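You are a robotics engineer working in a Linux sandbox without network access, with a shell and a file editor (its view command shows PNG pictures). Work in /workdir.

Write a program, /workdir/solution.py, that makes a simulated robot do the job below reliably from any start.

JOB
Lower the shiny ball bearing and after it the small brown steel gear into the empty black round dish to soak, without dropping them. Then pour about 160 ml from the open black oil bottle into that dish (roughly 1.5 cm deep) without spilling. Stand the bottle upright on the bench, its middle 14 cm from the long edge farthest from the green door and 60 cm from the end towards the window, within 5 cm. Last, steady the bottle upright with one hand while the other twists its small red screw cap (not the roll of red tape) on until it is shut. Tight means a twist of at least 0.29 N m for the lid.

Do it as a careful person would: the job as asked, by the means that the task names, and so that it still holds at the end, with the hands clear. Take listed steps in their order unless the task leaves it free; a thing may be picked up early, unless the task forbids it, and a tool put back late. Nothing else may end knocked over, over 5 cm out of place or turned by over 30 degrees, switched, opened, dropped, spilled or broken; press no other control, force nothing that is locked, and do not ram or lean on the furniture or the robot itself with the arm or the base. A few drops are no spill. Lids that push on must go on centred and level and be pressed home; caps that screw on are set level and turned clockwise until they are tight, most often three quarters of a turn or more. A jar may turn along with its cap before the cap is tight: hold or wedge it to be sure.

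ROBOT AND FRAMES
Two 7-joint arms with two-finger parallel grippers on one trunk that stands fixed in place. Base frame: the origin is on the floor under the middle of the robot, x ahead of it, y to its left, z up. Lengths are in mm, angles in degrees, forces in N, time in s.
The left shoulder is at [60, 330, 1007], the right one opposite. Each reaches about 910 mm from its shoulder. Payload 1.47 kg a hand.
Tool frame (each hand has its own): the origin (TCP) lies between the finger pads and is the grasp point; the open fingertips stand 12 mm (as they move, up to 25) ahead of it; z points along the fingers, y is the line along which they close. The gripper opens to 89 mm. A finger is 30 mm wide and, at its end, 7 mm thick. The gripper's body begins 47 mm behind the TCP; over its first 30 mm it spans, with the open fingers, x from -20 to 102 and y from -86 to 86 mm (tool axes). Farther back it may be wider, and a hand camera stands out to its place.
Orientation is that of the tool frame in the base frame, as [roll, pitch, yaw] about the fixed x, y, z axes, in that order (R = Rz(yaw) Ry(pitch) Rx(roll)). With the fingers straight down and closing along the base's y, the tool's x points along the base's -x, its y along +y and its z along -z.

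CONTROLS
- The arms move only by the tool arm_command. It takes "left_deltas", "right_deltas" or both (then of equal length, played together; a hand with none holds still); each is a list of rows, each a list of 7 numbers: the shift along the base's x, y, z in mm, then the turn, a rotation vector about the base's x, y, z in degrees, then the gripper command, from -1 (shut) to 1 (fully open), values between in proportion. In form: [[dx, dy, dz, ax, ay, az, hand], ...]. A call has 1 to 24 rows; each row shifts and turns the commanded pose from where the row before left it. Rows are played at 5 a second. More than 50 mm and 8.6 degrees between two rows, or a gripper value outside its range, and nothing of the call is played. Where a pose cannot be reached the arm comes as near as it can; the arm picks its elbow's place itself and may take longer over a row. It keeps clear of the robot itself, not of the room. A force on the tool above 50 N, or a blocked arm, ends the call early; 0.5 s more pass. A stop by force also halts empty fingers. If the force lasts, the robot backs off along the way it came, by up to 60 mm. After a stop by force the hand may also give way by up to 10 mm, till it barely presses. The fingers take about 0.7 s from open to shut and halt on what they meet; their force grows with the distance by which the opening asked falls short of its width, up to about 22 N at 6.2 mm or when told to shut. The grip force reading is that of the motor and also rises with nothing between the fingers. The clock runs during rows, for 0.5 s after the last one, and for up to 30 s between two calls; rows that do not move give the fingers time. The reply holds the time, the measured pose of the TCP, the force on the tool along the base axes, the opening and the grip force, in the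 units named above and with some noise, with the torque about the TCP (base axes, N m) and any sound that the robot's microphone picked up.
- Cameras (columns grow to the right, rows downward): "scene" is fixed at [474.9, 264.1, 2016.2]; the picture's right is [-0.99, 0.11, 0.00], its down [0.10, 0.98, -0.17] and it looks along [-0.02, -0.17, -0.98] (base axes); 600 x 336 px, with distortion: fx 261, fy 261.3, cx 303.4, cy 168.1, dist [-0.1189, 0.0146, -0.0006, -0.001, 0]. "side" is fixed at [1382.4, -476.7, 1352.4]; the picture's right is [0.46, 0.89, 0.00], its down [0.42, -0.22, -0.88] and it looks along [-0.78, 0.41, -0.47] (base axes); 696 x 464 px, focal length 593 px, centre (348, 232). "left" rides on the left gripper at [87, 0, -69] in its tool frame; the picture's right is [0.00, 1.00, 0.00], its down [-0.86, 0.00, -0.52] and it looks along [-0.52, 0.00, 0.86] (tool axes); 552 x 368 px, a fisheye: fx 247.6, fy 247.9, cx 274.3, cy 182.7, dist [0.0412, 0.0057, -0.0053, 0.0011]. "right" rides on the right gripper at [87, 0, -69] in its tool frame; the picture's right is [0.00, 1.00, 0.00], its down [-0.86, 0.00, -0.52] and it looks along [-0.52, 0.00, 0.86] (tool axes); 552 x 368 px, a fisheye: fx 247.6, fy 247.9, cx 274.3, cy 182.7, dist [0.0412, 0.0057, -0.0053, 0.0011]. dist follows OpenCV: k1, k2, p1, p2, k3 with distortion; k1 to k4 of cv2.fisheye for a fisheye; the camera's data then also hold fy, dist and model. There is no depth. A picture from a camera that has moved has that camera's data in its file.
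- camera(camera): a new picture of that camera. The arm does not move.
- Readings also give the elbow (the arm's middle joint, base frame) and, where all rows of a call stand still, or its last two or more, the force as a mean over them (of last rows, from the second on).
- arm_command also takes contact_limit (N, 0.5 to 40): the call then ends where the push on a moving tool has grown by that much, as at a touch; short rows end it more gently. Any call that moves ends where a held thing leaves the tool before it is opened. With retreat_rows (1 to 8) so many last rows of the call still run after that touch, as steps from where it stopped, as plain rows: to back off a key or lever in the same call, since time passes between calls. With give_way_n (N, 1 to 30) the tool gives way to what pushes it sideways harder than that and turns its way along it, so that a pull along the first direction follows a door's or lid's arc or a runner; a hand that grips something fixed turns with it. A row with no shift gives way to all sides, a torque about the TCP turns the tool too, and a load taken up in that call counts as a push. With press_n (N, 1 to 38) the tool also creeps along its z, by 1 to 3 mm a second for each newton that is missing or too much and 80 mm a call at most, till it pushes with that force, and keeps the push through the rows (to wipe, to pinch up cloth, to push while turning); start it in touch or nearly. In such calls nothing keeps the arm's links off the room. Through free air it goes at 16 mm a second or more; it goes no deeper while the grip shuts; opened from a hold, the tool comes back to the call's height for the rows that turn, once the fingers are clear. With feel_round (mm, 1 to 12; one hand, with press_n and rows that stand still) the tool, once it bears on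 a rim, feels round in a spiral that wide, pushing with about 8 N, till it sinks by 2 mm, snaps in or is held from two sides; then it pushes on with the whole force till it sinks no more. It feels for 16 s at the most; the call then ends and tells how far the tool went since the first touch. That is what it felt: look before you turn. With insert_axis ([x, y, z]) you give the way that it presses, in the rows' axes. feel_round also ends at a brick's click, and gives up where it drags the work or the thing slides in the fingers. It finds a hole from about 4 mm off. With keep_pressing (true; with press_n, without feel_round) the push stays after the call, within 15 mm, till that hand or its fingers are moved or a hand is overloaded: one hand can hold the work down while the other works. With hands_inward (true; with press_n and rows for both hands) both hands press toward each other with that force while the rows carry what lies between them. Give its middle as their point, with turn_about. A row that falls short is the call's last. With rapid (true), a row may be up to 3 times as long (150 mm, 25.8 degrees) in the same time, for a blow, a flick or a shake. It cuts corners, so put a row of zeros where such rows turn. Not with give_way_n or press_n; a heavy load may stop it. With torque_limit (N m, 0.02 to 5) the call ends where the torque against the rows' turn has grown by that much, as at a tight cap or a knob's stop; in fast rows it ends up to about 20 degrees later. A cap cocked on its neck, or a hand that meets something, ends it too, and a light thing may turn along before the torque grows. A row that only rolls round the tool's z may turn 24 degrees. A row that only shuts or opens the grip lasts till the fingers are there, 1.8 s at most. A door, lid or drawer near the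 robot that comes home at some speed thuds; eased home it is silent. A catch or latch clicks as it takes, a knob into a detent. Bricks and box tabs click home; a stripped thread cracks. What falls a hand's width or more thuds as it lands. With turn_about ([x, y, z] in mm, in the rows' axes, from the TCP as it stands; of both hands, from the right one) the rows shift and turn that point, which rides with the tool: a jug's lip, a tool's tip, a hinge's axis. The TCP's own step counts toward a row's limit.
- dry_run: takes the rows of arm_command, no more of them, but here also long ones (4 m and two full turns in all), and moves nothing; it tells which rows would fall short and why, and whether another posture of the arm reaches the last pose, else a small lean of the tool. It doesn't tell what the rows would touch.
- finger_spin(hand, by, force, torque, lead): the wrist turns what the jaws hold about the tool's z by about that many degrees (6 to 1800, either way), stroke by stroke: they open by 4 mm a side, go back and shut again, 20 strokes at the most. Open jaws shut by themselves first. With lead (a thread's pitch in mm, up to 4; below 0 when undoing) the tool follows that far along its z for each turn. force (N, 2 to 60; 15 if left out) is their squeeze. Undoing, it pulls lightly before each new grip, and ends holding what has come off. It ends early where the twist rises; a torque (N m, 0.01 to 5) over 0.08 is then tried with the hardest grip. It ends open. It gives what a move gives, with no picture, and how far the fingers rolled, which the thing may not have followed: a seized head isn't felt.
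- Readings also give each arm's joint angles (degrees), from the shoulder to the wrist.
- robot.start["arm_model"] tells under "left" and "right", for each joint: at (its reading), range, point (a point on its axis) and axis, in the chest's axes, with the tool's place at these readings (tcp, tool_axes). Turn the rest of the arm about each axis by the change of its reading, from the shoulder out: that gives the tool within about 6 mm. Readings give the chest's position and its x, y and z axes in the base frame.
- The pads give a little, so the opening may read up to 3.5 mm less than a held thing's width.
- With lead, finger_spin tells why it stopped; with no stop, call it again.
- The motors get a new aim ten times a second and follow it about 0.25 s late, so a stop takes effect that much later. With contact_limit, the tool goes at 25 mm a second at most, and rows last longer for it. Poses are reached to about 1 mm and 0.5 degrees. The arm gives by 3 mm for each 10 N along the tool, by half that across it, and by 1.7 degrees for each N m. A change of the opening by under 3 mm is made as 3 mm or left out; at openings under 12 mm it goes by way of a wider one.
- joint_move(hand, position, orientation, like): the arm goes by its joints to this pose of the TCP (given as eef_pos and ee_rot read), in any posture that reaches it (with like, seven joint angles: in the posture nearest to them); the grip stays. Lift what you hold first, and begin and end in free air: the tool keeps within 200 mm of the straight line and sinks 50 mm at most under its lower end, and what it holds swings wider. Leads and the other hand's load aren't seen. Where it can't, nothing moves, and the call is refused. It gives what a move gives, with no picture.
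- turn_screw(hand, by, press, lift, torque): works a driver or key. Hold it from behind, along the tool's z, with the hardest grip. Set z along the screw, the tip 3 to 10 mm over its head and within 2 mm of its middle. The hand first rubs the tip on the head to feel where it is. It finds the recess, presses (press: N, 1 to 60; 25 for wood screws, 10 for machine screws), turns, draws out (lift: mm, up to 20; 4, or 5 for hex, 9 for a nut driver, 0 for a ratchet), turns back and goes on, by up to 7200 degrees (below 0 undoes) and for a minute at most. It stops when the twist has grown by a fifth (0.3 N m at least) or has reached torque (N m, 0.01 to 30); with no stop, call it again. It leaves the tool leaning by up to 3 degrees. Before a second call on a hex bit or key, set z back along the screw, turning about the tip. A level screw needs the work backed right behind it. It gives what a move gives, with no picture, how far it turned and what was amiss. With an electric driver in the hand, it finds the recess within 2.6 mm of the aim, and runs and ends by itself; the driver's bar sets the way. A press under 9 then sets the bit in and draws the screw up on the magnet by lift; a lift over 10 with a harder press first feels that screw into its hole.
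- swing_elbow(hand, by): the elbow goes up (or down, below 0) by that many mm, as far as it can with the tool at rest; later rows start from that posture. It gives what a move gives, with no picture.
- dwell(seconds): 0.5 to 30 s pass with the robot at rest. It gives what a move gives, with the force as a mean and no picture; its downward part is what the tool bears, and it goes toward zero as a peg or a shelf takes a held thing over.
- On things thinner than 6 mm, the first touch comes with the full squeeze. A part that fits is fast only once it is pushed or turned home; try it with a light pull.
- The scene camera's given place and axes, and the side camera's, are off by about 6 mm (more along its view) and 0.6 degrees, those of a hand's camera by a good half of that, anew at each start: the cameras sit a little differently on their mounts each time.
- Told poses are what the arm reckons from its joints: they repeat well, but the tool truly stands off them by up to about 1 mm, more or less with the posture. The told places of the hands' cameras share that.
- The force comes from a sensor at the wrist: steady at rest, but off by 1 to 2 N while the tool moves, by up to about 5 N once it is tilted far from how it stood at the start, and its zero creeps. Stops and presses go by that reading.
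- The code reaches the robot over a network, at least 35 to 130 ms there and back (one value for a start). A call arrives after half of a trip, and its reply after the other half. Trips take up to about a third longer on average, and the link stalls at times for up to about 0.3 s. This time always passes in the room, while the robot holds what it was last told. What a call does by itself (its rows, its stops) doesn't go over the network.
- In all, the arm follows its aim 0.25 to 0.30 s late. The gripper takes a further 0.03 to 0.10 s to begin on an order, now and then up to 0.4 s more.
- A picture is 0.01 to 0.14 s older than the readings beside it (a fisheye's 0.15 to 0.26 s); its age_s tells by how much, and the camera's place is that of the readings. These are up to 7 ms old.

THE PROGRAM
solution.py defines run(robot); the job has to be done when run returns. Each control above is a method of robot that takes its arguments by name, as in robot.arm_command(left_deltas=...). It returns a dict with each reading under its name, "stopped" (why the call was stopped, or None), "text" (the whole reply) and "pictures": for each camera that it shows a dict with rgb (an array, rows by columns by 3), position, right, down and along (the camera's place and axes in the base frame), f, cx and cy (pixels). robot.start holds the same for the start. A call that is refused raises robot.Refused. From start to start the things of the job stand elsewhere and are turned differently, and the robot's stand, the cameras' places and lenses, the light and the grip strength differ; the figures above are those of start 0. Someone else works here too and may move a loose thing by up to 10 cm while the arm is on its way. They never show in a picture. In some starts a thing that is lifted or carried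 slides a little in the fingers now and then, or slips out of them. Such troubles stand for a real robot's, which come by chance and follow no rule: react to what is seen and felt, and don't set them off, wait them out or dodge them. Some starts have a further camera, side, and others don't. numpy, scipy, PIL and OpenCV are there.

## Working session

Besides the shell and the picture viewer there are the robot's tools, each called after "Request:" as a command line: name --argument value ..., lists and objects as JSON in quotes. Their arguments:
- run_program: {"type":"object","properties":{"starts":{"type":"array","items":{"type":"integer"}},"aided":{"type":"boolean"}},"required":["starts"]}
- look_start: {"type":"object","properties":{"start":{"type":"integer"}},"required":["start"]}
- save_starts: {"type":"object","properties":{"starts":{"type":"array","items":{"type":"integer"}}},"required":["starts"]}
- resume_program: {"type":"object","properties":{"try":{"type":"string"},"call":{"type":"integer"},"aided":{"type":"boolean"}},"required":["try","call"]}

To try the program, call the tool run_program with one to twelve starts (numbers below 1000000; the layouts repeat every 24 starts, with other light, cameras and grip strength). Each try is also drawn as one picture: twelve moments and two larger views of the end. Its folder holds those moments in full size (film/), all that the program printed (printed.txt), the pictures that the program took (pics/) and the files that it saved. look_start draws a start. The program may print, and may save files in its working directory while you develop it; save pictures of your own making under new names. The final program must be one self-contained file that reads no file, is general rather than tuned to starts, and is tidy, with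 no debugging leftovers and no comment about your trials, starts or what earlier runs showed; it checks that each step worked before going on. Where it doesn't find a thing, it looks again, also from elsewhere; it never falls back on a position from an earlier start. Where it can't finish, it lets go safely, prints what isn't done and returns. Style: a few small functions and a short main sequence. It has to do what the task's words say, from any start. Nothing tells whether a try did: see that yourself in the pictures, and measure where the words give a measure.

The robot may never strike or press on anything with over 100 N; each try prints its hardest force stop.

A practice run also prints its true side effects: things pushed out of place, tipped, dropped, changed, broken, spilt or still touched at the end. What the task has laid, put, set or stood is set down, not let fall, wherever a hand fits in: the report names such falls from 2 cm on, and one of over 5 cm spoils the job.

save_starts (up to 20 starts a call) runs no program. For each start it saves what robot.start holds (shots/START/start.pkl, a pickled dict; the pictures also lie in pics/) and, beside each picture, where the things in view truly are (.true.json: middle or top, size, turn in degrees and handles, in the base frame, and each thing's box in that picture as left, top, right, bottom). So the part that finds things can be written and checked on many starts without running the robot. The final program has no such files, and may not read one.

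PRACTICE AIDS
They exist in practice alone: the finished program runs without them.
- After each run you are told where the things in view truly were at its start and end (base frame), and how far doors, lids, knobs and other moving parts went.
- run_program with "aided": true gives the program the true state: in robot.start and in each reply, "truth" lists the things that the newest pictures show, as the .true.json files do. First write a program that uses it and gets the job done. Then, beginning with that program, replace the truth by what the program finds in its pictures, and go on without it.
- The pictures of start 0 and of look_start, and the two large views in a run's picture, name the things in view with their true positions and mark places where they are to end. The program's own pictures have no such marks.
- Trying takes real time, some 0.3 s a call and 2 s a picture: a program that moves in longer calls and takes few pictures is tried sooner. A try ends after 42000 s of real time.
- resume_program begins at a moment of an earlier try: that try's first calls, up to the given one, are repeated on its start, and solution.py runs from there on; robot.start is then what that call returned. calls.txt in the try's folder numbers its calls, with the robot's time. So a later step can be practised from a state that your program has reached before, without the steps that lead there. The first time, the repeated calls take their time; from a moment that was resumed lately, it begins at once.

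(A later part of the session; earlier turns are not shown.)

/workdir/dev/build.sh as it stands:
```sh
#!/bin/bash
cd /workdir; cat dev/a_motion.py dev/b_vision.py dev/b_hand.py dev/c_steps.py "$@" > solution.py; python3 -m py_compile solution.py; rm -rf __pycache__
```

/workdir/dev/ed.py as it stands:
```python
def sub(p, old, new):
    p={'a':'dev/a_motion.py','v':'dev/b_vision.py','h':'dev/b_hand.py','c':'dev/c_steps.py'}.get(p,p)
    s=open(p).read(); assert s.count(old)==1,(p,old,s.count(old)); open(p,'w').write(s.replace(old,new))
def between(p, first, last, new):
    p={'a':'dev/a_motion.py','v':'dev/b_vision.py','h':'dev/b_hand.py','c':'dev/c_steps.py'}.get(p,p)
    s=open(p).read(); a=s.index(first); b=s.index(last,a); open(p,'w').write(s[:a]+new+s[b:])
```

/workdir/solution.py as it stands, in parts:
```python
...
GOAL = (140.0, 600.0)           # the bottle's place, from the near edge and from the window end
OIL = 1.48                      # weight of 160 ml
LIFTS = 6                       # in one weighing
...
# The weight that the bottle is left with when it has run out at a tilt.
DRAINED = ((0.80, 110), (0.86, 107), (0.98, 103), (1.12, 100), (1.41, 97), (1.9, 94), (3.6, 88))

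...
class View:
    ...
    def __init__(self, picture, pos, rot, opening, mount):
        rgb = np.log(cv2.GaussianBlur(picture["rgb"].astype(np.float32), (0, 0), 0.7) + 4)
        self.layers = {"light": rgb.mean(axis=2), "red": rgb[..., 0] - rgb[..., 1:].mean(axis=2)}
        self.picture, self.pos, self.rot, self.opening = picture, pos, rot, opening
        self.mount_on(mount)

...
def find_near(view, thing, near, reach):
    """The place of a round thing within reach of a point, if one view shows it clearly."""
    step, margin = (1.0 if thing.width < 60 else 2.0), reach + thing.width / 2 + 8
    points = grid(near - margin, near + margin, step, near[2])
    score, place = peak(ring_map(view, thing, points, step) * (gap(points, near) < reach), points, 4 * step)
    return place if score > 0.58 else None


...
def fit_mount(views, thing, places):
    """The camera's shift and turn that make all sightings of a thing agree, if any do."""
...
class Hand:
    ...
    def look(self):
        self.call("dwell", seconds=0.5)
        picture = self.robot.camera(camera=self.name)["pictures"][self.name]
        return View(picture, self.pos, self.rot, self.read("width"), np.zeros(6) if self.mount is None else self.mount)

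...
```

```bash
cd /workdir; cat dev/b_hand.py; cat dev/z_log.py; cat dev/y_test.py
```

```text
# ---------------------------------------------------------------- the hands

class Hand:
    """One arm with its gripper and camera."""

    def __init__(self, robot, name):
        self.robot, self.name, self.reply = robot, name, robot.start
        self.side = 1 if name == "left" else -1
        self.shoulder = np.array([60.0, 330.0 * self.side, 1007.0])
        self.opening, self.parked = OPEN, False
        self.mount = None           # how far the camera sits off its told place and axes
        self.taken_at = None        # the pose at which the held thing stood on the bench

    def read(self, what):
        return np.array(self.reply[f"{self.name}_{what}"], float)

    @property
    def pos(self):
        return self.read("eef_pos")

    @property
    def rot(self):
        return Rotation.from_euler("xyz", self.read("ee_rot"), degrees=True).as_matrix()

    def call(self, control, **args):
        self.reply, self.parked = getattr(self.robot, control)(**args), False
        return self.reply["stopped"]

    def heading_to(self, point):
        return np.degrees(np.arctan2(point[1] - self.shoulder[1], point[0] - self.shoulder[0]))

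    def reaches(self, pos, rot, spare=3.0):
        wrist = pos - 247 * rot[:, 2] - self.shoulder
        along = wrist @ rot[:, 2]
        return np.hypot(along, np.linalg.norm(wrist - along * rot[:, 2]) - 76) < 649 - spare

    def within_reach(self, pos, rot):
        """The pose, drawn in toward the shoulder as far as the arm needs."""
        while not self.reaches(pos, rot) and gap(pos, self.shoulder) > 300:
            pos = pos - 5 * toward(self.heading_to(pos))
        return pos, rot

    def least_lean(self, thing, *feet):
        """The smallest lean at which the hand can hold a thing at all these places, if any."""
        for lean in range(10, 51, 2):
            poses = [pinch(thing, foot, self.heading_to(foot), lean) for foot in feet]
            if all(self.reaches(pos + rise * UP, rot) for pos, rot in poses for rise in (0, 20)):
                return lean
        return None

    def clearance(self, start, end, place, yaw):
        """How far a bottle at a place stands from the arm while that works from start to end."""
        sweep = np.linspace(self.shoulder, np.linspace(start, end, 20), 80)
        outside = np.abs((sweep - place) @ turn(UP, yaw)) - BOTTLE.max(axis=(0, 1))
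        return gap(np.maximum(outside, 0), 0).min()

    def rows(self, rows, **options):
        grip = 2 * self.opening / OPEN - 1
        deltas = [[*map(float, row), float(grip)] for row in rows]
        return self.call("arm_command", **{f"{self.name}_deltas": deltas}, **options)

    def follow(self, poses, step=35.0, spin=7.0, **options):
        """Goes through the poses in straight lines; returns why it was stopped, if it was."""
        rows, pos, rot = [], self.pos, self.rot
        for new_pos, new_rot in poses:
            row = np.r_[new_pos - pos, Rotation.from_matrix(new_rot @ rot.T).as_rotvec(degrees=True)]
            count = int(max(np.linalg.norm(row[:3]) / step, np.linalg.norm(row[3:]) / spin)) + 1
            rows += [row / count] * count
            pos, rot = new_pos, new_rot
        for first in range(0, len(rows), 24):
            if stopped := self.rows(rows[first:first + 24], **options):
                return stopped
        return None

    def move(self, pos, rot=None, **options):
        return self.follow([(pos, self.rot if rot is None else rot)], **options)

    def rise(self, height):
        self.move(*self.within_reach(self.pos + height * UP, self.rot), step=15)

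    def travel(self, pos, rot):
        """Goes to a pose over the top of everything, unless it is close by."""
        way = [(pos, rot)]
        if gap(self.pos, pos) > 40:
            way = [(level(p, max(p[2], HIGH)), r) for p, r in ((self.pos, self.rot), (pos, rot))] + way
        return self.follow([self.within_reach(*pose) for pose in way])

    def jump(self, pos, rot, wrist=50):
        """Goes by the joints into the posture with the elbow up."""
        like = [float(-self.side * self.heading_to(pos)), 20, 0, 90, 0, wrist, 0]
        angles = Rotation.from_matrix(rot).as_euler("xyz", degrees=True)
        self.call("joint_move", hand=self.name, position=pos.tolist(), orientation=angles.tolist(), like=like)

    def park(self):
        """Gets out of the other hand's way."""
        if not self.parked:
            if self.pos[2] < HIGH:
                self.move(*self.within_reach(level(self.pos, HIGH + 30), self.rot))
            self.jump(np.array([560.0, 470.0 * self.side, 1080.0]), tool(15 * self.side, 5))
        self.parked = True

    def touch(self, pos, force=3.0, step=2.5):
        """Creeps to a point till something resists; returns how far it stayed off."""
        self.move(pos, step=step, contact_limit=force)
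        return np.linalg.norm(pos - self.pos)

    def grip(self, opening):
        self.opening = min(opening, OPEN)
        self.rows([np.zeros(6)])

    def holds(self, thing):
        return self.opening == 0 and abs(self.read("width") - thing.width + 1) < 4

    def take(self, thing):
        """Shuts the fingers on a thing that stands between them; tells whether they hold it."""
        self.grip(0)
        self.taken_at = (self.pos, self.rot) if self.holds(thing) else None
        return self.holds(thing)

    def let_go(self, opening):
        """Opens the fingers and draws them clear."""
        self.grip(opening)
        self.taken_at = None
        self.move(self.pos - (70 if self.rot[2, 2] > -0.4 else 12) * self.rot[:, 2], step=12)
        self.rise(55)

    def put_back(self):
        """Sets whatever the hand still holds down where it stood, and lets go."""
        if self.taken_at and self.read("width") > 8 and gap(self.pos, self.taken_at[0]) > 3:
            pos, rot = self.taken_at
            over = max(self.pos[2], pos[2] + 60)
            way = [(level(self.pos, over), self.rot), (level(pos, over), rot), (pos + 25 * UP, rot)]
            self.follow([self.within_reach(*pose) for pose in way], step=18)
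        if self.taken_at and self.read("width") > 8 and self.pos[2] > self.taken_at[0][2] + 1:
            self.touch(self.taken_at[0] - 4 * UP)
        self.let_go(max(self.read("width") + 28, 60))

    def lift_force(self):
        """The upward force on the tool: a mean over several rests, as each move shifts the reading."""
        forces = []
        for rise in (4, -4, 4, -4):
            self.rows([np.r_[rise * UP, 0, 0, 0]])
            self.call("dwell", seconds=0.5)
            forces.append(self.read("mean force")[2])
        return np.mean(forces)

    def look(self):
        self.call("dwell", seconds=0.5)
        picture = self.robot.camera(camera=self.name)["pictures"][self.name]
        return View(picture, self.pos, self.rot, self.read("width"), np.zeros(6) if self.mount is None else self.mount)

    def spot(self, thing, reach=130):
        """Takes a fresh look at a round thing; returns how far it is from where it was thought to be."""
        place = find_near(self.look(), thing, thing.at, reach)
        if place is None:
            return np.inf
        moved, thing.at = gap(place, thing.at), place
        return moved

    def calibrate(self, thing):
        """Finds how the camera sits on its mount, from views of one thing at several rolls."""
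        if self.mount is None:
            heading, views, places = self.heading_to(thing.at), [], []
            for distance, roll in ((140, 0), (140, 55), (70, 55), (70, -55), (140, -55)):
                rot = tool(heading, 20, roll)
                self.travel(thing.at + thing.height * UP - distance * rot[:, 2], rot)
                views.append(self.look())
                places.append(find_near(views[-1], thing, thing.at, 45))
                if places[-1] is None:
                    return False
                thing.at = places[-1]
            self.mount = fit_mount(views, thing, places)
        return self.mount is not None


import sys as _sys, os as _os, time as _time, pickle as _pickle, traceback as _tb
_T0 = _time.time(); _LOG = open('log.txt', 'w'); _SHOTS = []; _TRUTH = {}
_START = int(_os.getcwd().split('start')[-1]) if 'start' in _os.getcwd() else -1
_NAMES = dict(bearing='new ball bearing', gear='steel gear', cap='lid', dish='black parts dish', bottle='oil bottle')
def log(*a):
    print(*[np.round(x, 2) if isinstance(x, (float, np.ndarray, np.floating)) else x for x in a], file=_LOG, flush=True)
def _stack():
    return [x.name for x in _tb.extract_stack()[:-2] if x.name not in ('call', 'rows', 'f', 'run', '_run', '<module>', '<listcomp>', '<lambda>', '_run_code', '_run_module_as_main', 'run_path', '_run_module_code', 'move', 'follow', 'g', 'look')][-3:]
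class _Spy:
    def __init__(s, robot): s._r = robot; s.start = robot.start; s.Refused = robot.Refused; s.n = 0
    def __getattr__(s, name):
        def f(**k):
            s.n += 1
            stack = _stack()
            try: r = getattr(s._r, name)(**k)
            except s._r.Refused as e:
                log(s.n, name, 'REFUSED', e, k); raise
            h = k.get('hand') or k.get('camera') or ('left' if 'left_deltas' in k else 'right')
            if name != 'camera': s.last = r
            if name == 'camera':
                _TRUTH.update({t['name']: t for t in r.get('truth', [])})
                _SHOTS.append(dict(n=s.n, cam=h, stack=stack, truth=r.get('truth', []), pos=s.last.get(h+'_eef_pos'), rot=s.last.get(h+'_ee_rot'), width=s.last.get(h+'_width'), mount=getattr(_BENCH[0], h).mount))
                _pickle.dump(_SHOTS, open('shots.pkl', 'wb'))
            elif name != 'dwell' and 'lift_force' not in stack:
                extra = [l for l in r['text'].split('\n') if l and not l.startswith(('left_', 'right_', 'time_s', 'chest', 'right joints', 'left joints'))]
                log(s.n, f"rt{_time.time()-_T0:.0f} t{r['time_s']:.1f}", h[0], '/'.join(stack), 'p', *r[h+'_eef_pos'], 'F', *r[h+'_force'], 'M', *r[h+'_moment'], 'w', r[h+'_width'], 'q', *[round(q) for q in r[h+'_joint angles']], *extra)
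            elif 'lift_force' in stack and name == 'dwell':
                log('LF', stack[-2], r['time_s'], *r['right_mean force'])
            return r
        return f
def _err(name, place):
    t = _TRUTH.get(_NAMES.get(name))
    return '' if t is None or place is None else f"err {np.round(place[:2] - t['centre'][:2], 1)} tyaw {t['yaw']} tilt {t['tilt']} z {t['foot_top_z'][0]}"
_LAST = [0]
def _wrap(name, show):
    inner = globals()[name]
    def g(*a, **k):
        out = inner(*a, **k); show(out, *a, **k); return out
    globals()[name] = g
_wrap('peak', lambda o, *a: _LAST.__setitem__(0, float(o[0])))
_wrap('find_near', lambda o, v, t, n, r: log('SEE', '/'.join(_stack()), t.name, _LAST[0], o, 'moved', None if o is None else float(gap(o, n)), _err(t.name, o)))
_wrap('find_round', lambda o, v, t, *a: log('SURVEY', t.name, _LAST[0], o, _err(t.name, o)))
_wrap('fit_bottle', lambda o, v, *a: log('SURVEY' if len(v) > 1 else 'SEE', 'outline', float(o[0]), o[1], float(o[2]), _err('bottle', o[1])))
_wrap('find_bench', lambda o, v: log('SURVEY bench', o and o[0], o and float(o[1][1, 0])))
_wrap('fit_mount', lambda o, *a: log('MOUNT', o))
_wrap('weigh', lambda o, *a: log('WEIGHT', float(o)))
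_wrap('pour', lambda o, b, t: log('POUR', float(t)))
for _n in ('pick', 'put', 'carry_to_dish', 'carry_by_neck', 'grasp_body', 'seat_cap', 'twist_cap'):
    _wrap(_n, lambda o, *a, _n=_n, **k: log('OK' if o else 'FAIL', _n))
_BENCH = []
_Bench = Bench
def Bench(robot):
    _BENCH.append(_Bench(robot)); return _BENCH[0]
_run = run
def run(robot):
    try: _run(_Spy(robot))
    except Exception:
        log(_tb.format_exc()); raise

SPILL = range(96, 105)
if _START in SPILL:
    LIFTS = 10
    def lower_part(bench, part): pass
    def watch_dish(bench): return 0
    def pour_oil(bench):
        take_bottle(bench)
        full = weigh(bench)
        bench.dish.at = bench.dish.at + (-70, -170, 0)
        pour(bench, np.interp(full - OIL, *np.transpose(DRAINED)))
        weigh(bench)
        raise Trouble('test over')
```

```bash
cd /workdir; cat dev/c_steps.py
```

```text
# ---------------------------------------------------------------- the bench and the things on it

class Bench:
    """The two hands and what they know of the bench."""

    def __init__(self, robot):
        self.left, self.right = Hand(robot, "left"), Hand(robot, "right")
        self.bearing = Thing("bearing", 32, 10, ("light", 5.4, 0.1, 10, 10), ("light", 9.7, -0.01, 10, 10),
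                             ("light", 16.3, -0.03, 10, 10))
        self.gear = Thing("gear", 42, 12, ("red", 23.5, -0.012, 12, 0), ("light", 4.8, 0.1, 12, 12))
        self.cap = Thing("cap", 40, 22, ("red", 20.3, -0.08, 17, 0))
        self.dish = Thing("dish", 130, 46, ("light", 65.3, 0.03, 46, 8))
        self.bottle = Thing("bottle", 57, 223, ("light", 16.2, 0.06, 211, 211))
        self.neck = Thing("neck", 33, 20)
        self.low_things = self.dish, self.cap, self.bearing, self.gear
        self.frame = None           # the bench's corner and axes

    def place(self, from_edge, from_end):
        corner, axes = self.frame
        return corner + axes @ (from_edge, from_end, 0)

    def free_place(self, wish, radius, fits=lambda place: True):
        """The place on the bare strip nearest to a wish that has room for a thing."""
        places = [self.place(a, b) for a in range(80, 201, 15) for b in range(300, 1141, 15)]
        for place in sorted(places, key=lambda p: gap(p, wish)):
            if all(gap(place, t.at) > radius + t.width / 2 for t in self.low_things) and fits(place):
                return place
        raise Trouble("there is no free place on the bench")

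    def headroom(self, start, end):
        """How high the bottle has to be lifted to pass the things on its way."""
        way = np.linspace(start, end, 40)
        return 24 + max([0] + [t.height for t in self.low_things if gap(way, t.at).min() < 80 + t.width / 2])

    def look_over(self, shift):
        """Views of the bench from four poses of each hand."""
        views = []
        for hand, other in ((self.left, self.right), (self.right, self.left)):
            other.park()
            hand.park()
            hand.grip(OPEN)
            for x, y, lean in ((610, 400, 5), (730, 330, 31), (690, 60, 28), (570, 90, 5)):
                pos = np.array([x - abs(shift) / 2, (y + shift) * hand.side, HIGH + 20])
                hand.move(pos, tool(hand.heading_to(pos), lean))
                views.append(hand.look())
        self.right.park()
        return views

    def find(self, thing, views):
        """Searches the near half of the bench for a thing; tells whether it was found."""
        corner, axes = self.frame
        ends = np.array([self.place(a, b) for a in (-70, 540) for b in (0, 1250)])

        def allowed(points):
            depth = (points - corner) @ axes[:, 0]
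            if thing is self.dish:
                return (depth > 50) & (depth < 470) & (gap(points, self.bottle.at) > 85)
            return (depth > 0) & (depth < 420)

        if thing is self.bottle:
            place, thing.yaw = find_bottle(views, ends.min(axis=0), ends.max(axis=0), allowed)
        else:
            place = find_round(views, thing, ends.min(axis=0), ends.max(axis=0), allowed)
        thing.at = thing.at if place is None else place
        return place is not None

    def survey(self, *things):
        """Notes where the bottle and these things are; looks from elsewhere for what it misses."""
        missing = [self.bottle, *things]
        for shift in (0, 50, -50):
            views = self.look_over(shift)
            self.frame = find_bench(views) or self.frame
            while self.frame and missing and self.find(missing[0], views):
                missing.pop(0)
            if not missing:
                return
        raise Trouble(f"the {missing[0].name if self.frame else 'edge of the bench'} is not to be seen")


# ---------------------------------------------------------------- moving the bottle

def neck_grasp(bench, place, spin):
    """The heading and lean with which the left hand can take the bottle to a place and turn it."""
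    hand, start = bench.left, bench.bottle.at
    heading = (hand.heading_to(start) + hand.heading_to(place) - spin) / 2
    for lean in range(0, 45, 4):
        ends = (start, heading), (place, heading + spin)
        if all(hand.reaches(*pinch(bench.neck, p + (bench.bottle.height + 25) * UP, h, lean)) for p, h in ends):
            return heading, lean
    raise Trouble("the bottle is out of reach")


def carry_by_neck(bench, place, yaw):
    """Has the left hand stand the bottle at a place; tells whether it was then seen there."""
    hand, bottle, neck = bench.left, bench.bottle, bench.neck
    spin, up = quarter(yaw - bottle.yaw), (bottle.height - neck.height) * UP
    heading, lean = neck_grasp(bench, place, spin)
    bench.right.park()
    hand.grip(72)
    if not hand.calibrate(bottle):
        return False
    hand.travel(*pinch(neck, bottle.at + up + 45 * UP, heading, lean))
    if hand.spot(bottle, 45) > 30:
        return False
    pos, rot = pinch(neck, bottle.at + up, heading, lean)
    end, end_rot = pinch(neck, place + up, heading + spin, lean)
    hand.move(pos + 28 * UP, rot, step=12)
    if hand.touch(pos) < 4 and hand.take(neck):
        lift = bench.headroom(bottle.at, place) * UP
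        way = [hand.within_reach(pos + lift, rot), hand.within_reach(end + lift, end_rot)]
        hand.follow(way, step=14, spin=4)
    if hand.holds(neck) and hand.touch(end - 4 * UP, 4) < 16:
        hand.let_go(72)
        bottle.at, bottle.yaw = place, yaw
        return hand.spot(bottle, 25) < 12
    hand.put_back()
    return False


def shift_bottle(bench, place, yaw):
    for _ in range(5):
        if carry_by_neck(bench, place, yaw):
            return
        bench.survey()
    raise Trouble("the bottle could not be moved")


def make_room(bench, hand, start, end):
    """Sets the bottle aside if it stands where an arm has to work."""
    if hand.clearance(start, end, bench.bottle.at, bench.bottle.yaw) < ROOM:
        aside = bench.free_place(bench.bottle.at, 110, lambda p: hand.clearance(start, end, p, 0) > ROOM + 40)
        shift_bottle(bench, aside, 0)


def grasp_body(bench, hand, height):
    """Takes the standing bottle from its narrow side; tells whether it is held."""
    bottle = bench.bottle

    def pose(back):
        heading = hand.heading_to(bottle.at)
        heading += quarter(bottle.yaw - heading)
        rot = tool(heading, 75)
        return bottle.at + height * UP - 22 * toward(heading) - back * rot[:, 2], rot

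    pos, rot = pose(70)
    hand.grip(OPEN)
    hand.jump(level(pos, HIGH + 30), rot, wrist=-30)
    hand.move(pos + (240 - height) * UP, rot, step=18)
    if hand.spot(bottle, 30) > 20:
        return False
    score, _, bottle.yaw = fit_bottle([hand.look()], bottle.at, bottle.yaw + np.arange(-15, 16, 3), 0)
    if score < 0.35:
        return False
    hand.move(*pose(70), step=15)
    hand.move(*pose(0), step=5, contact_limit=3)
    if np.linalg.norm(hand.pos - pose(0)[0]) < 5 and hand.take(bottle):
        return True
    hand.let_go(OPEN)
    return False


# ---------------------------------------------------------------- moving small things

def pick(bench, hand, thing, lean, swing=0):
    """Takes a small thing off the bench; tells whether it is held."""
    def pose():
        return pinch(thing, thing.at, hand.heading_to(thing.at) + swing, lean)

    hand.grip(thing.width + 22)
    if not hand.calibrate(thing):
        return False
    hand.travel(pose()[0] + 50 * UP, pose()[1])
    if hand.spot(thing) > 20:
        return False
    pos, rot = pose()
    hand.move(pos + (thing.height + 5) * UP, rot, step=15)
    if hand.touch(pos) < 3 and hand.take(thing):
        hand.rise(60)
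    if not hand.holds(thing):
        hand.let_go(thing.width + 22)
    return hand.holds(thing)


def put(hand, thing, foot, lean):
    """Lowers the held thing till it bears; tells whether that was near the height expected."""
    pos, rot = pinch(thing, foot, hand.heading_to(foot), lean)
    hand.move(*hand.within_reach(pos + 60 * UP, rot), step=20)
    if not hand.holds(thing) or hand.move(pos + 20 * UP, rot, step=5, contact_limit=3):
        return False
    return 1 < hand.touch(pos - 6 * UP, 2.5) < 18 and gap(hand.pos, pos) < 5


def relocate(bench, hand, thing, wish):
    """Moves a small thing to a free place on the bench."""
    place = bench.free_place(wish, 60, lambda p: gap(p, bench.bottle.at) > 130)
    lean = hand.least_lean(thing, thing.at, place)
    if lean is None:
        raise Trouble(f"the {thing.name} is out of reach")
    make_room(bench, hand, thing.at, place)
    (bench.right if hand is bench.left else bench.left).park()
    if pick(bench, hand, thing, lean):
        if put(hand, thing, place, lean):
            hand.taken_at = None
        hand.put_back()
    bench.survey(thing)


def draw_dish_in(bench):
    """Pulls the dish by its near wall to where the right hand can work in it, if it is farther."""
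    hand, dish = bench.right, bench.dish
    for _ in range(4):
        if gap(dish.at, hand.shoulder) < DISH_REACH:
            return
        make_room(bench, hand, dish.at, dish.at)
        bench.left.park()
        out = toward(hand.heading_to(dish.at))
        tip = dish.at - 32 * out + 34 * UP
        hooks = (pinch(bench.neck, tip, hand.heading_to(tip), lean) for lean in range(30, 71, 2))
        pos, rot = next((hook for hook in hooks if hand.reaches(*hook, 8)), (None, None))
        if pos is None:
            break
        hand.grip(0)
        hand.travel(pos + 45 * UP, rot)
        if hand.spot(dish) < 12 and not hand.move(pos, rot, step=4, contact_limit=3):
            hand.move(pos - min(gap(dish.at, hand.shoulder) + 30 - DISH_REACH, 60) * out, step=4, contact_limit=10)
        hand.rise(40)
        bench.survey(dish)
    raise Trouble("the dish is out of reach")


# ---------------------------------------------------------------- the parts

def place_in_dish(bench, part):
    """The bearing goes to the far side of the dish's floor, the gear beside it."""
    out, middle = toward(bench.right.heading_to(bench.dish.at)), bench.dish.at + 4 * UP
    if part is bench.bearing:
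        return middle + min(24, DISH_REACH + 19 - gap(middle, bench.right.shoulder)) * out
    away = middle - bench.bearing.at - 10 * out
    offset = level(bench.bearing.at + 40 * away / gap(away, 0) - middle, 0)
    return middle + offset * min(1, 25 / gap(offset, 0))


def spot_dish(bench):
    """Looks down into the dish past the right hand's fingers; returns how far it has moved."""
    hand, dish = bench.right, bench.dish
    rot = tool(hand.heading_to(dish.at), 25)
    hand.move(*hand.within_reach(dish.at + dish.height * UP - rot @ (50, 0, 125), rot), step=25)
    return hand.spot(dish)


def carry_to_dish(bench, part, lean):
    """Sets the held part on the dish's floor; tells whether it was then seen lying there."""
    hand, dish, bearing = bench.right, bench.dish, bench.bearing
    for _ in range(4):
        moved = spot_dish(bench)
        if moved == np.inf or not hand.holds(part) or gap(dish.at, hand.shoulder) > DISH_REACH + 6:
            break
        if hand.clearance(hand.pos, dish.at, bench.bottle.at, bench.bottle.yaw) < ROOM - 20:
            break
        if part is not bearing:
            bearing.at = place_in_dish(bench, bearing)
            hand.spot(bearing, 70)
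        foot = place_in_dish(bench, part)
        if not hand.reaches(*pinch(part, foot, hand.heading_to(foot), lean), -3):
            break
        if moved < 15:
            if not put(hand, part, foot, lean):
                break
            hand.let_go(part.width + 7)
            part.at = foot
            return spot_dish(bench) + hand.spot(part, 30) < 30
    hand.put_back()
    return False


def lower_part(bench, part):
    """Brings a part into the dish with the right hand."""
    hand = bench.right
    for _ in range(6):
        draw_dish_in(bench)
        lean = hand.least_lean(part, part.at, place_in_dish(bench, part))
        if lean is None:
            relocate(bench, bench.left, part, bench.place(100, GOAL[1]))
            continue
        make_room(bench, hand, part.at, bench.dish.at)
        bench.left.park()
        if pick(bench, hand, part, lean) and carry_to_dish(bench, part, lean):
            return
        bench.survey(bench.dish, part)
        if gap(part.at, bench.dish.at) < 55:
            return
    raise Trouble(f"the {part.name} could not be brought into the dish")


# ---------------------------------------------------------------- the oil

def take_bottle(bench):
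    """Stands the bottle where the right hand can take it for pouring, and takes it."""
    for _ in range(4):
        bench.survey(bench.dish, bench.cap)
        draw_dish_in(bench)
        place = bench.free_place(bench.place(120, 710), 100)
        shift_bottle(bench, place, bench.right.heading_to(place))
        bench.left.park()
        if grasp_body(bench, bench.right, 108):
            return
    raise Trouble("the bottle could not be gripped")


def weigh(bench):
    """The weight of the bottle that stands in the right hand, from lifting it and letting it stand."""
    hand, weights = bench.right, []
    pos, rot = hand.taken_at
    for _ in range(LIFTS):
        hand.move(pos + 8 * UP, rot, step=4)
        loaded = hand.lift_force()
        hand.move(pos + 0.5 * UP, rot, step=3)
        hand.grip(bench.bottle.width + 10)
        weights.append(hand.lift_force() - loaded)
        if not hand.take(bench.bottle):
            raise Trouble("the bottle has left the hand")
    return np.mean(sorted(weights)[1:-1])


def pouring_pose(bench, tilt):
    """The pose with the bottle's lip over the dish and its body clear of the rim."""
    hand, bottle, dish = bench.right, bench.bottle, bench.dish
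    (pos, rot), heading = hand.taken_at, hand.heading_to(dish.at)
    mouth = toward(heading + 85)
    tip = turn(np.cross(UP, mouth), tilt)
    swing = tip @ turn(UP, quarter(heading + 20 - bottle.yaw))
    lowest = (BOTTLE @ (tip @ turn(UP, heading + 20)).T)[..., 2].min()
    lip = tip @ (bottle.height * UP + 14 * mouth)
    foot = level(dish.at - 18 * mouth - lip, BENCH + dish.height + 16 - lowest)
    if not hand.reaches(foot + swing @ (pos - bottle.at), swing @ rot, -20):
        raise Trouble("the dish is out of reach for pouring")
    return hand.within_reach(foot + swing @ (pos - bottle.at), swing @ rot)


def tilt_bottle(bench, end, **pace):
    hand = bench.right
    start = np.degrees(np.arccos(min(hand.rot[2] @ hand.taken_at[1][2], 1)))
    tilts = np.linspace(start, end, int(abs(end - start) / 5) + 2)[1:]
    if hand.follow([pouring_pose(bench, tilt) for tilt in tilts], **pace):
        raise Trouble("the bottle met something or slipped while it was tilted")


def watch_dish(bench):
    """Looks at the dish with the left hand's camera; returns how far it has moved."""
    hand = bench.left
    for shift in (0, 50, -50):
        aim = np.array([130 + shift, -230, 0])
        pos = level(bench.dish.at - aim, HIGH + 20)
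        hand.move(*hand.within_reach(pos, tool(np.degrees(np.arctan2(aim[1], aim[0])), 45)))
        if (moved := hand.spot(bench.dish)) < np.inf:
            return moved
    raise Trouble("the dish is not to be seen")


def pour(bench, tilt):
    """Lets the bottle run out into the dish at a tilt, and stands it back."""
    hand = bench.right
    pos, rot = pouring_pose(bench, 0)
    hand.follow([(level(hand.pos, pos[2]), hand.rot), (pos, rot)], step=18, spin=5)
    tilt_bottle(bench, 50, step=18)
    for _ in range(4):
        if watch_dish(bench) < 10:
            break
        hand.move(*pouring_pose(bench, 50), step=15)
    else:
        raise Trouble("the dish does not stay in its place")
    try:
        tilt_bottle(bench, 87, step=18)
        tilt_bottle(bench, tilt, spin=0.3)
        hand.call("dwell", seconds=6)
    finally:
        tilt_bottle(bench, 0, step=25)
    bench.left.park()
    pos, rot = hand.taken_at
    hand.follow([(level(pos, hand.pos[2]), rot), (pos + 25 * UP, rot)], step=18, spin=5)
    if not hand.holds(bench.bottle) or hand.touch(pos - 5 * UP, 4) > 22:
        raise Trouble("the bottle could not be stood back")
    hand.taken_at = hand.pos, hand.rot


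def pour_oil(bench):
    """Tilts the bottle so far that it keeps all but the dose; tops up if weighing shows too little gone."""
    take_bottle(bench)
    full = weigh(bench)
    keep = full - OIL
    for _ in range(3):
        pour(bench, np.interp(keep, *np.transpose(DRAINED)))
        short = OIL - full + weigh(bench)
        if short < 0.15:
            break
        keep -= 0.8 * short
    bench.right.let_go(OPEN)
    print(f"Poured about {160 * (1 - short / OIL):.0f} ml.")
    if abs(short) > 0.3:
        print("Not done: that is not the 160 ml asked for.")


# ---------------------------------------------------------------- the bottle's place and its cap

def stand_bottle(bench):
    """Stands the bottle at its goal, turned for the left hand and with room beside the cap."""
    for _ in range(4):
        goal, bottle, cap = bench.place(*GOAL), bench.bottle, bench.cap
        yaw = bench.left.heading_to(goal) - 8
        if bench.right.clearance(cap.at, cap.at, goal, yaw) < 92:
            relocate(bench, bench.right, cap, bench.place(GOAL[0] - 20, GOAL[1] - 200))
            continue
        place = bench.free_place(goal, 70)
        if gap(place, goal) > 40:
            raise Trouble("the bottle's place is taken")
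        if gap(bottle.at, place) < 12 and abs(quarter(bottle.yaw - yaw)) < 16:
            return
        shift_bottle(bench, place, yaw)
    raise Trouble("the bottle could not be stood in its place")


def seat_cap(bench):
    """Sets the held cap level on the neck; tells whether it went down over it."""
    hand, bottle = bench.right, bench.bottle

    def pose(height, back=0):
        heading = hand.heading_to(bottle.at) + 36
        return pinch(bench.cap, bottle.at + (bottle.height + height) * UP - back * toward(heading), heading, CAP_LEAN)

    places = []
    for aside in (-60, 60):
        pos, rot = pose(45, 50)
        hand.travel(pos + aside * rot[:, 1], rot)
        if hand.spot(bottle, 20) == np.inf or not hand.holds(bench.cap):
            return False
        places.append(bottle.at)
    bottle.at = np.mean(places, axis=0)
    hand.follow([pose(35), pose(10)], step=12)
    deep = pose(-21)[0]
    if hand.touch(deep, 4) > 10 and hand.touch(deep, 10, step=1) > 10:
        hand.rows([np.zeros(6)] * 3, press_n=8, feel_round=6, insert_axis=[0, 0, -1])
    return hand.holds(bench.cap) and hand.pos[2] - deep[2] < 13


def twist_cap(bench):
    """Screws the seated cap on, stroke by stroke; tells whether it came tight as a thread does."""
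    hand, axis, turned, stopped = bench.right, bench.bottle.at, 0, False
    for _ in range(10):
        pos, rot = hand.pos, hand.rot
        arc = [(axis + turn(UP, -a) @ (pos - axis) - a / 90 * UP, turn(UP, -a) @ rot) for a in range(3, 73, 3)]
        was_stopped, stopped = stopped, hand.follow(arc, torque_limit=TIGHT)
        stroke = np.degrees(Rotation.from_matrix(hand.rot @ rot.T).magnitude())
        if stopped and not turned:
            hand.move(pos, rot)
            return False
        turned += stroke
        hand.taken_at = None
        if stopped and was_stopped and stroke < 12 and turned > 150:
            return True
        hand.grip(bench.cap.width + 12)
        hand.move(pos - stroke / 90 * UP, rot)
        hand.grip(0)
        if not hand.holds(bench.cap):
            return False
    raise Trouble("the cap does not come tight")


def cap_bottle(bench):
    """The left hand steadies the bottle while the right one fetches the cap and screws it on."""
    left, right, cap = bench.left, bench.right, bench.cap
    for _ in range(5):
        stand_bottle(bench)
        right.park()
        if grasp_body(bench, left, 88):
            tight = pick(bench, right, cap, CAP_LEAN, -15) and seat_cap(bench) and twist_cap(bench)
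            lift_off(bench)
            left.let_go(OPEN)
            left.park()
            if tight:
                return
        bench.survey(cap)
    raise Trouble("the cap could not be put on")


def lift_off(bench):
    """Clears the right hand away from the bottle, laying back the cap if that is still loose in it."""
    hand = bench.right
    if hand.taken_at:
        hand.rise(35)
    hand.put_back()
    hand.park()


# ---------------------------------------------------------------- the job

def run(robot):
    bench = Bench(robot)
    steps = {"finding the things": lambda: bench.survey(*bench.low_things),
             "lowering the bearing": lambda: lower_part(bench, bench.bearing),
             "lowering the gear": lambda: lower_part(bench, bench.gear),
             "pouring the oil": lambda: pour_oil(bench),
             "standing the bottle in its place": lambda: stand_bottle(bench),
             "capping the bottle": lambda: cap_bottle(bench)}
    for index, step in enumerate(steps.values()):
        try:
            step()
        except (Trouble, robot.Refused) as trouble:
            print(f"Not done: {', '.join(list(steps)[index:])} ({trouble}).")
            break
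    for hand in (bench.right, bench.left):
        try:
            if hand.opening == 0:
                hand.put_back()
            hand.park()
        except robot.Refused as refusal:
            print(f"The {hand.name} hand could not be cleared away ({refusal}).")
```

```bash
cd /workdir; cat dev/t_mouth3.py; cat dev/data.py; cat dev/ev.sh; ls; ls runs 2>/dev/null | tail -30
```

```text
import sys; sys.path.insert(0,'dev')
from data import *
import cv2
L=lib(); D=[]
for run in sorted(glob.glob('runs/01[45]_*')):
    S=shots(run); m={h:[s['mount'] for s in S if s['cam']==h][-1] for h in ('left','right')}; prev=None
    for s in S:
        t=s['tag']; kind='cal%d'%sum(1 for d in D if d[3]==run and d[0][:3]=='cal') if 'carry_by_neck/calibrate' in t else 'neck' if 'carry_by_neck/spot' in t else 'seat' if 'seat_cap' in t else 'high' if 'grasp_body/spot' in t else None
        if kind and m[s['cam']] is not None and 'bottle' in s['T']:
            V=view(L,s,m[s['cam']]); V.rgb=np.log(cv2.GaussianBlur(V.picture['rgb'].astype(np.float32),(0,0),0.7)+4); D.append((kind,V,foot(s['T']['bottle']),run,s['file']))
def ev(name,layer,rise,r=16.2):
    T=L['Thing']('b',57,223,('x',r,rise,211,211)); R={}; A=[]
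    for k,V,f,run,_ in D:
        V.layers['x']=np.float32(layer(V.rgb)); P=L['grid'](f-82,f+82,1.,750); m=L['ring_map'](V,T,P,1.); g=L['gap'](P,f)
        sc,q=L['peak'](m*(g<45),P,4); k='cal0' if k=='cal0' else 'cal' if k[:3]=='cal' else k
        R.setdefault(k,[]).append((sc,(m*(g>6)*(g<45)).max(),L['gap'](q,f))); A.append(sc-(m*(g>6)*(g<45)).max())
    print(name,rise,r,*[f"{k}:{np.min(v,0)[0]:.2f}/{np.mean(v,0)[0]:.2f} f{np.max(v,0)[1]:.2f} e{np.mean(v,0)[2]:.1f}/{np.max(v,0)[2]:.1f}" for k,v in sorted(R.items())]); return A
print(len(D))
A=ev('light',lambda a:a.mean(2),.06); ev('light',lambda a:a.mean(2),.03)
ev('blue',lambda a:a[...,2],.06)
for k in (1,2,3):
    for rise in (.06,.04): ev('unyellow%d'%k,lambda a:a[...,2]-k*np.maximum(a[...,1]-a[...,2]-np.median(a[...,1]-a[...,2])-.05,0),rise)
out=[]
for i in np.argsort(A)[:16]:
    k,V,f,run,fn=D[i]; u,v,_=V.pixels(f+[0,0,211]); c=cv2.getRectSubPix(cv2.imread(fn),(80,80),(float(u),float(v))); c=cv2.resize(np.uint8(255*(c/255.)**0.55),None,fx=2.4,fy=2.4,interpolation=cv2.INTER_CUBIC)
    cv2.putText(c,f'{run[-3:]} {k}',(2,12),0,.45,(255,255,0)); out.append(c)
cv2.imwrite('v_mouth.png',np.vstack([np.hstack(out[:8]),np.hstack(out[8:])]))
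import pickle, glob, numpy as np, sys
sys.path.insert(0,'/workdir/dev')
from vis import load
from scipy.spatial.transform import Rotation
np.set_printoptions(precision=1,suppress=True,linewidth=170)
N=dict(bearing='new ball bearing', gear='steel gear', cap='lid', dish='black parts dish', bottle='oil bottle', strip='bare back strip')
def shots(run):
    S=pickle.load(open(run+'/shots.pkl','rb'))
    files=sorted(f for f in glob.glob(run+'/pics/*.png') if '/000_' not in f)
    assert len(files)>=len(S),(len(files),len(S))
    for s,f in zip(S,files):
        s['file']=f; s['T']={k:t for k,v in N.items() for t in s['truth'] if t['name']==v}; s['tag']='/'.join(s['stack'])
    return S
def lib():
    g={}; exec(''.join(open(f'/workdir/dev/{f}.py').read() for f in ('a_motion','b_vision','b_hand','c_steps')), g); return g
def view(L,s,mount=np.zeros(6)):
    return L['View'](load(s['file']), np.array(s['pos']), Rotation.from_euler('xyz',s['rot'],degrees=True).as_matrix(), s['width'], mount)
def foot(t): return np.array([*t['centre'][:2], t['foot_top_z'][0]])
#!/bin/bash
# ev.sh run [max]
grep -E "^(SEE|SURVEY|MOUNT|OK|FAIL|WEIGHT|POUR|METER|Trace)" runs/$1/log.txt | grep -v "^SURVEY outline 0.[0-4]" | grep -v calibrate | sed -E 's/ tilt 0 z 75.\.0//; s/  */ /g; s/\[[-0-9. e+]*75[04]\. ?\]//; s/^SEE [a-z_]*\//SEE /; s/\/spot//; s/SURVEY/SV/' | awk '{printf "%s | ", $0} /^(OK|FAIL)/{print ""}' | cut -c1-${3:-420} | head -${2:-30}; echo
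dev
pics
runs
shots
solution.py
start0
tab.py
v_b.png
v_cap.png
v_d.png
v_dish.png
v_dish2.png
v_mouth.png
013_start52
013_start56
013_start58
013_start62
013_start64
013_start70
014_start51
014_start53
014_start55
014_start81
014_start83
014_start84
014_start85
014_start86
014_start87
014_start89
014_start90
014_start91
015_start1
015_start10
015_start100
015_start101
015_start102
015_start103
015_start104
015_start25
015_start96
015_start97
015_start98
015_start99
```

```bash
cd /workdir; cat > /tmp/e1.py <<'E'
import sys; sys.path.insert(0,'dev')
from ed import *
sub('a','OIL = 1.48 ','OIL = 1.47 ')
sub('a','DRAINED = ((0.80, 110), (0.86, 107), (0.98, 103), (1.12, 100), (1.41, 97), (1.9, 94), (3.6, 88))',
 'DRAINED = ((0.74, 111), (0.87, 105.5), (1.05, 102), (1.27, 100), (1.71, 97.5), (2.14, 95.5), (3.6, 90))')
sub('v','''        self.layers = {"light": rgb.mean(axis=2), "red": rgb[..., 0] - rgb[..., 1:].mean(axis=2)}
''','''        yellow = rgb[..., 1] - rgb[..., 2]
        oily = np.maximum(yellow - np.median(yellow) - 0.05, 0)
        self.layers = {"light": rgb.mean(axis=2), "red": rgb[..., 0] - rgb[..., 1:].mean(axis=2),
                       "dry": rgb[..., 2] - oily}
''')
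sub('c','("light", 16.2, 0.06, 211, 211)','("dry", 16.2, 0.04, 211, 211)')
sub('h','''                views.append(self.look())
                places.append(find_near(views[-1], thing, thing.at, 45))
                if places[-1] is None:
                    return False
                thing.at = places[-1]
            self.mount = fit_mount(views, thing, places)
''','''                view = self.look()
                if (place := find_near(view, thing, thing.at, 45)) is not None:
                    views.append(view)
                    places.append(place)
                    thing.at = place
            self.mount = fit_mount(views, thing, places) if len(views) > 3 else None
''')
E
python3 /tmp/e1.py; dev/build.sh dev/z_log.py; wc solution.py; cat dev/t_all.py | head -40; sed -n 1,200p runs/015_start10/log.txt | grep -E "WEIGHT|POUR"; cat runs/015_start10/printed.txt
```

```text
 1041  5846 47134 solution.py
import sys,os,warnings,time; sys.path.insert(0,'dev')
from data import *
L=lib()
class R: start={}
for run in sorted(glob.glob('runs/010_*'))[:int(sys.argv[1])]:
    S=shots(run)[:8]; V=[view(L,s) for s in S]; B=L['Bench'](R); B.look_over=lambda shift:V; t0=time.process_time()
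    B.survey(*B.low_things); T={k:t for s in S for k,t in s['T'].items()}
    print(run[-2:],*[f"{t.name} {(t.at-foot(T[t.name]))[:2]}" for t in (B.bottle,*B.low_things)],f'{time.process_time()-t0:.0f}s')
Poured about 179 ml.
```

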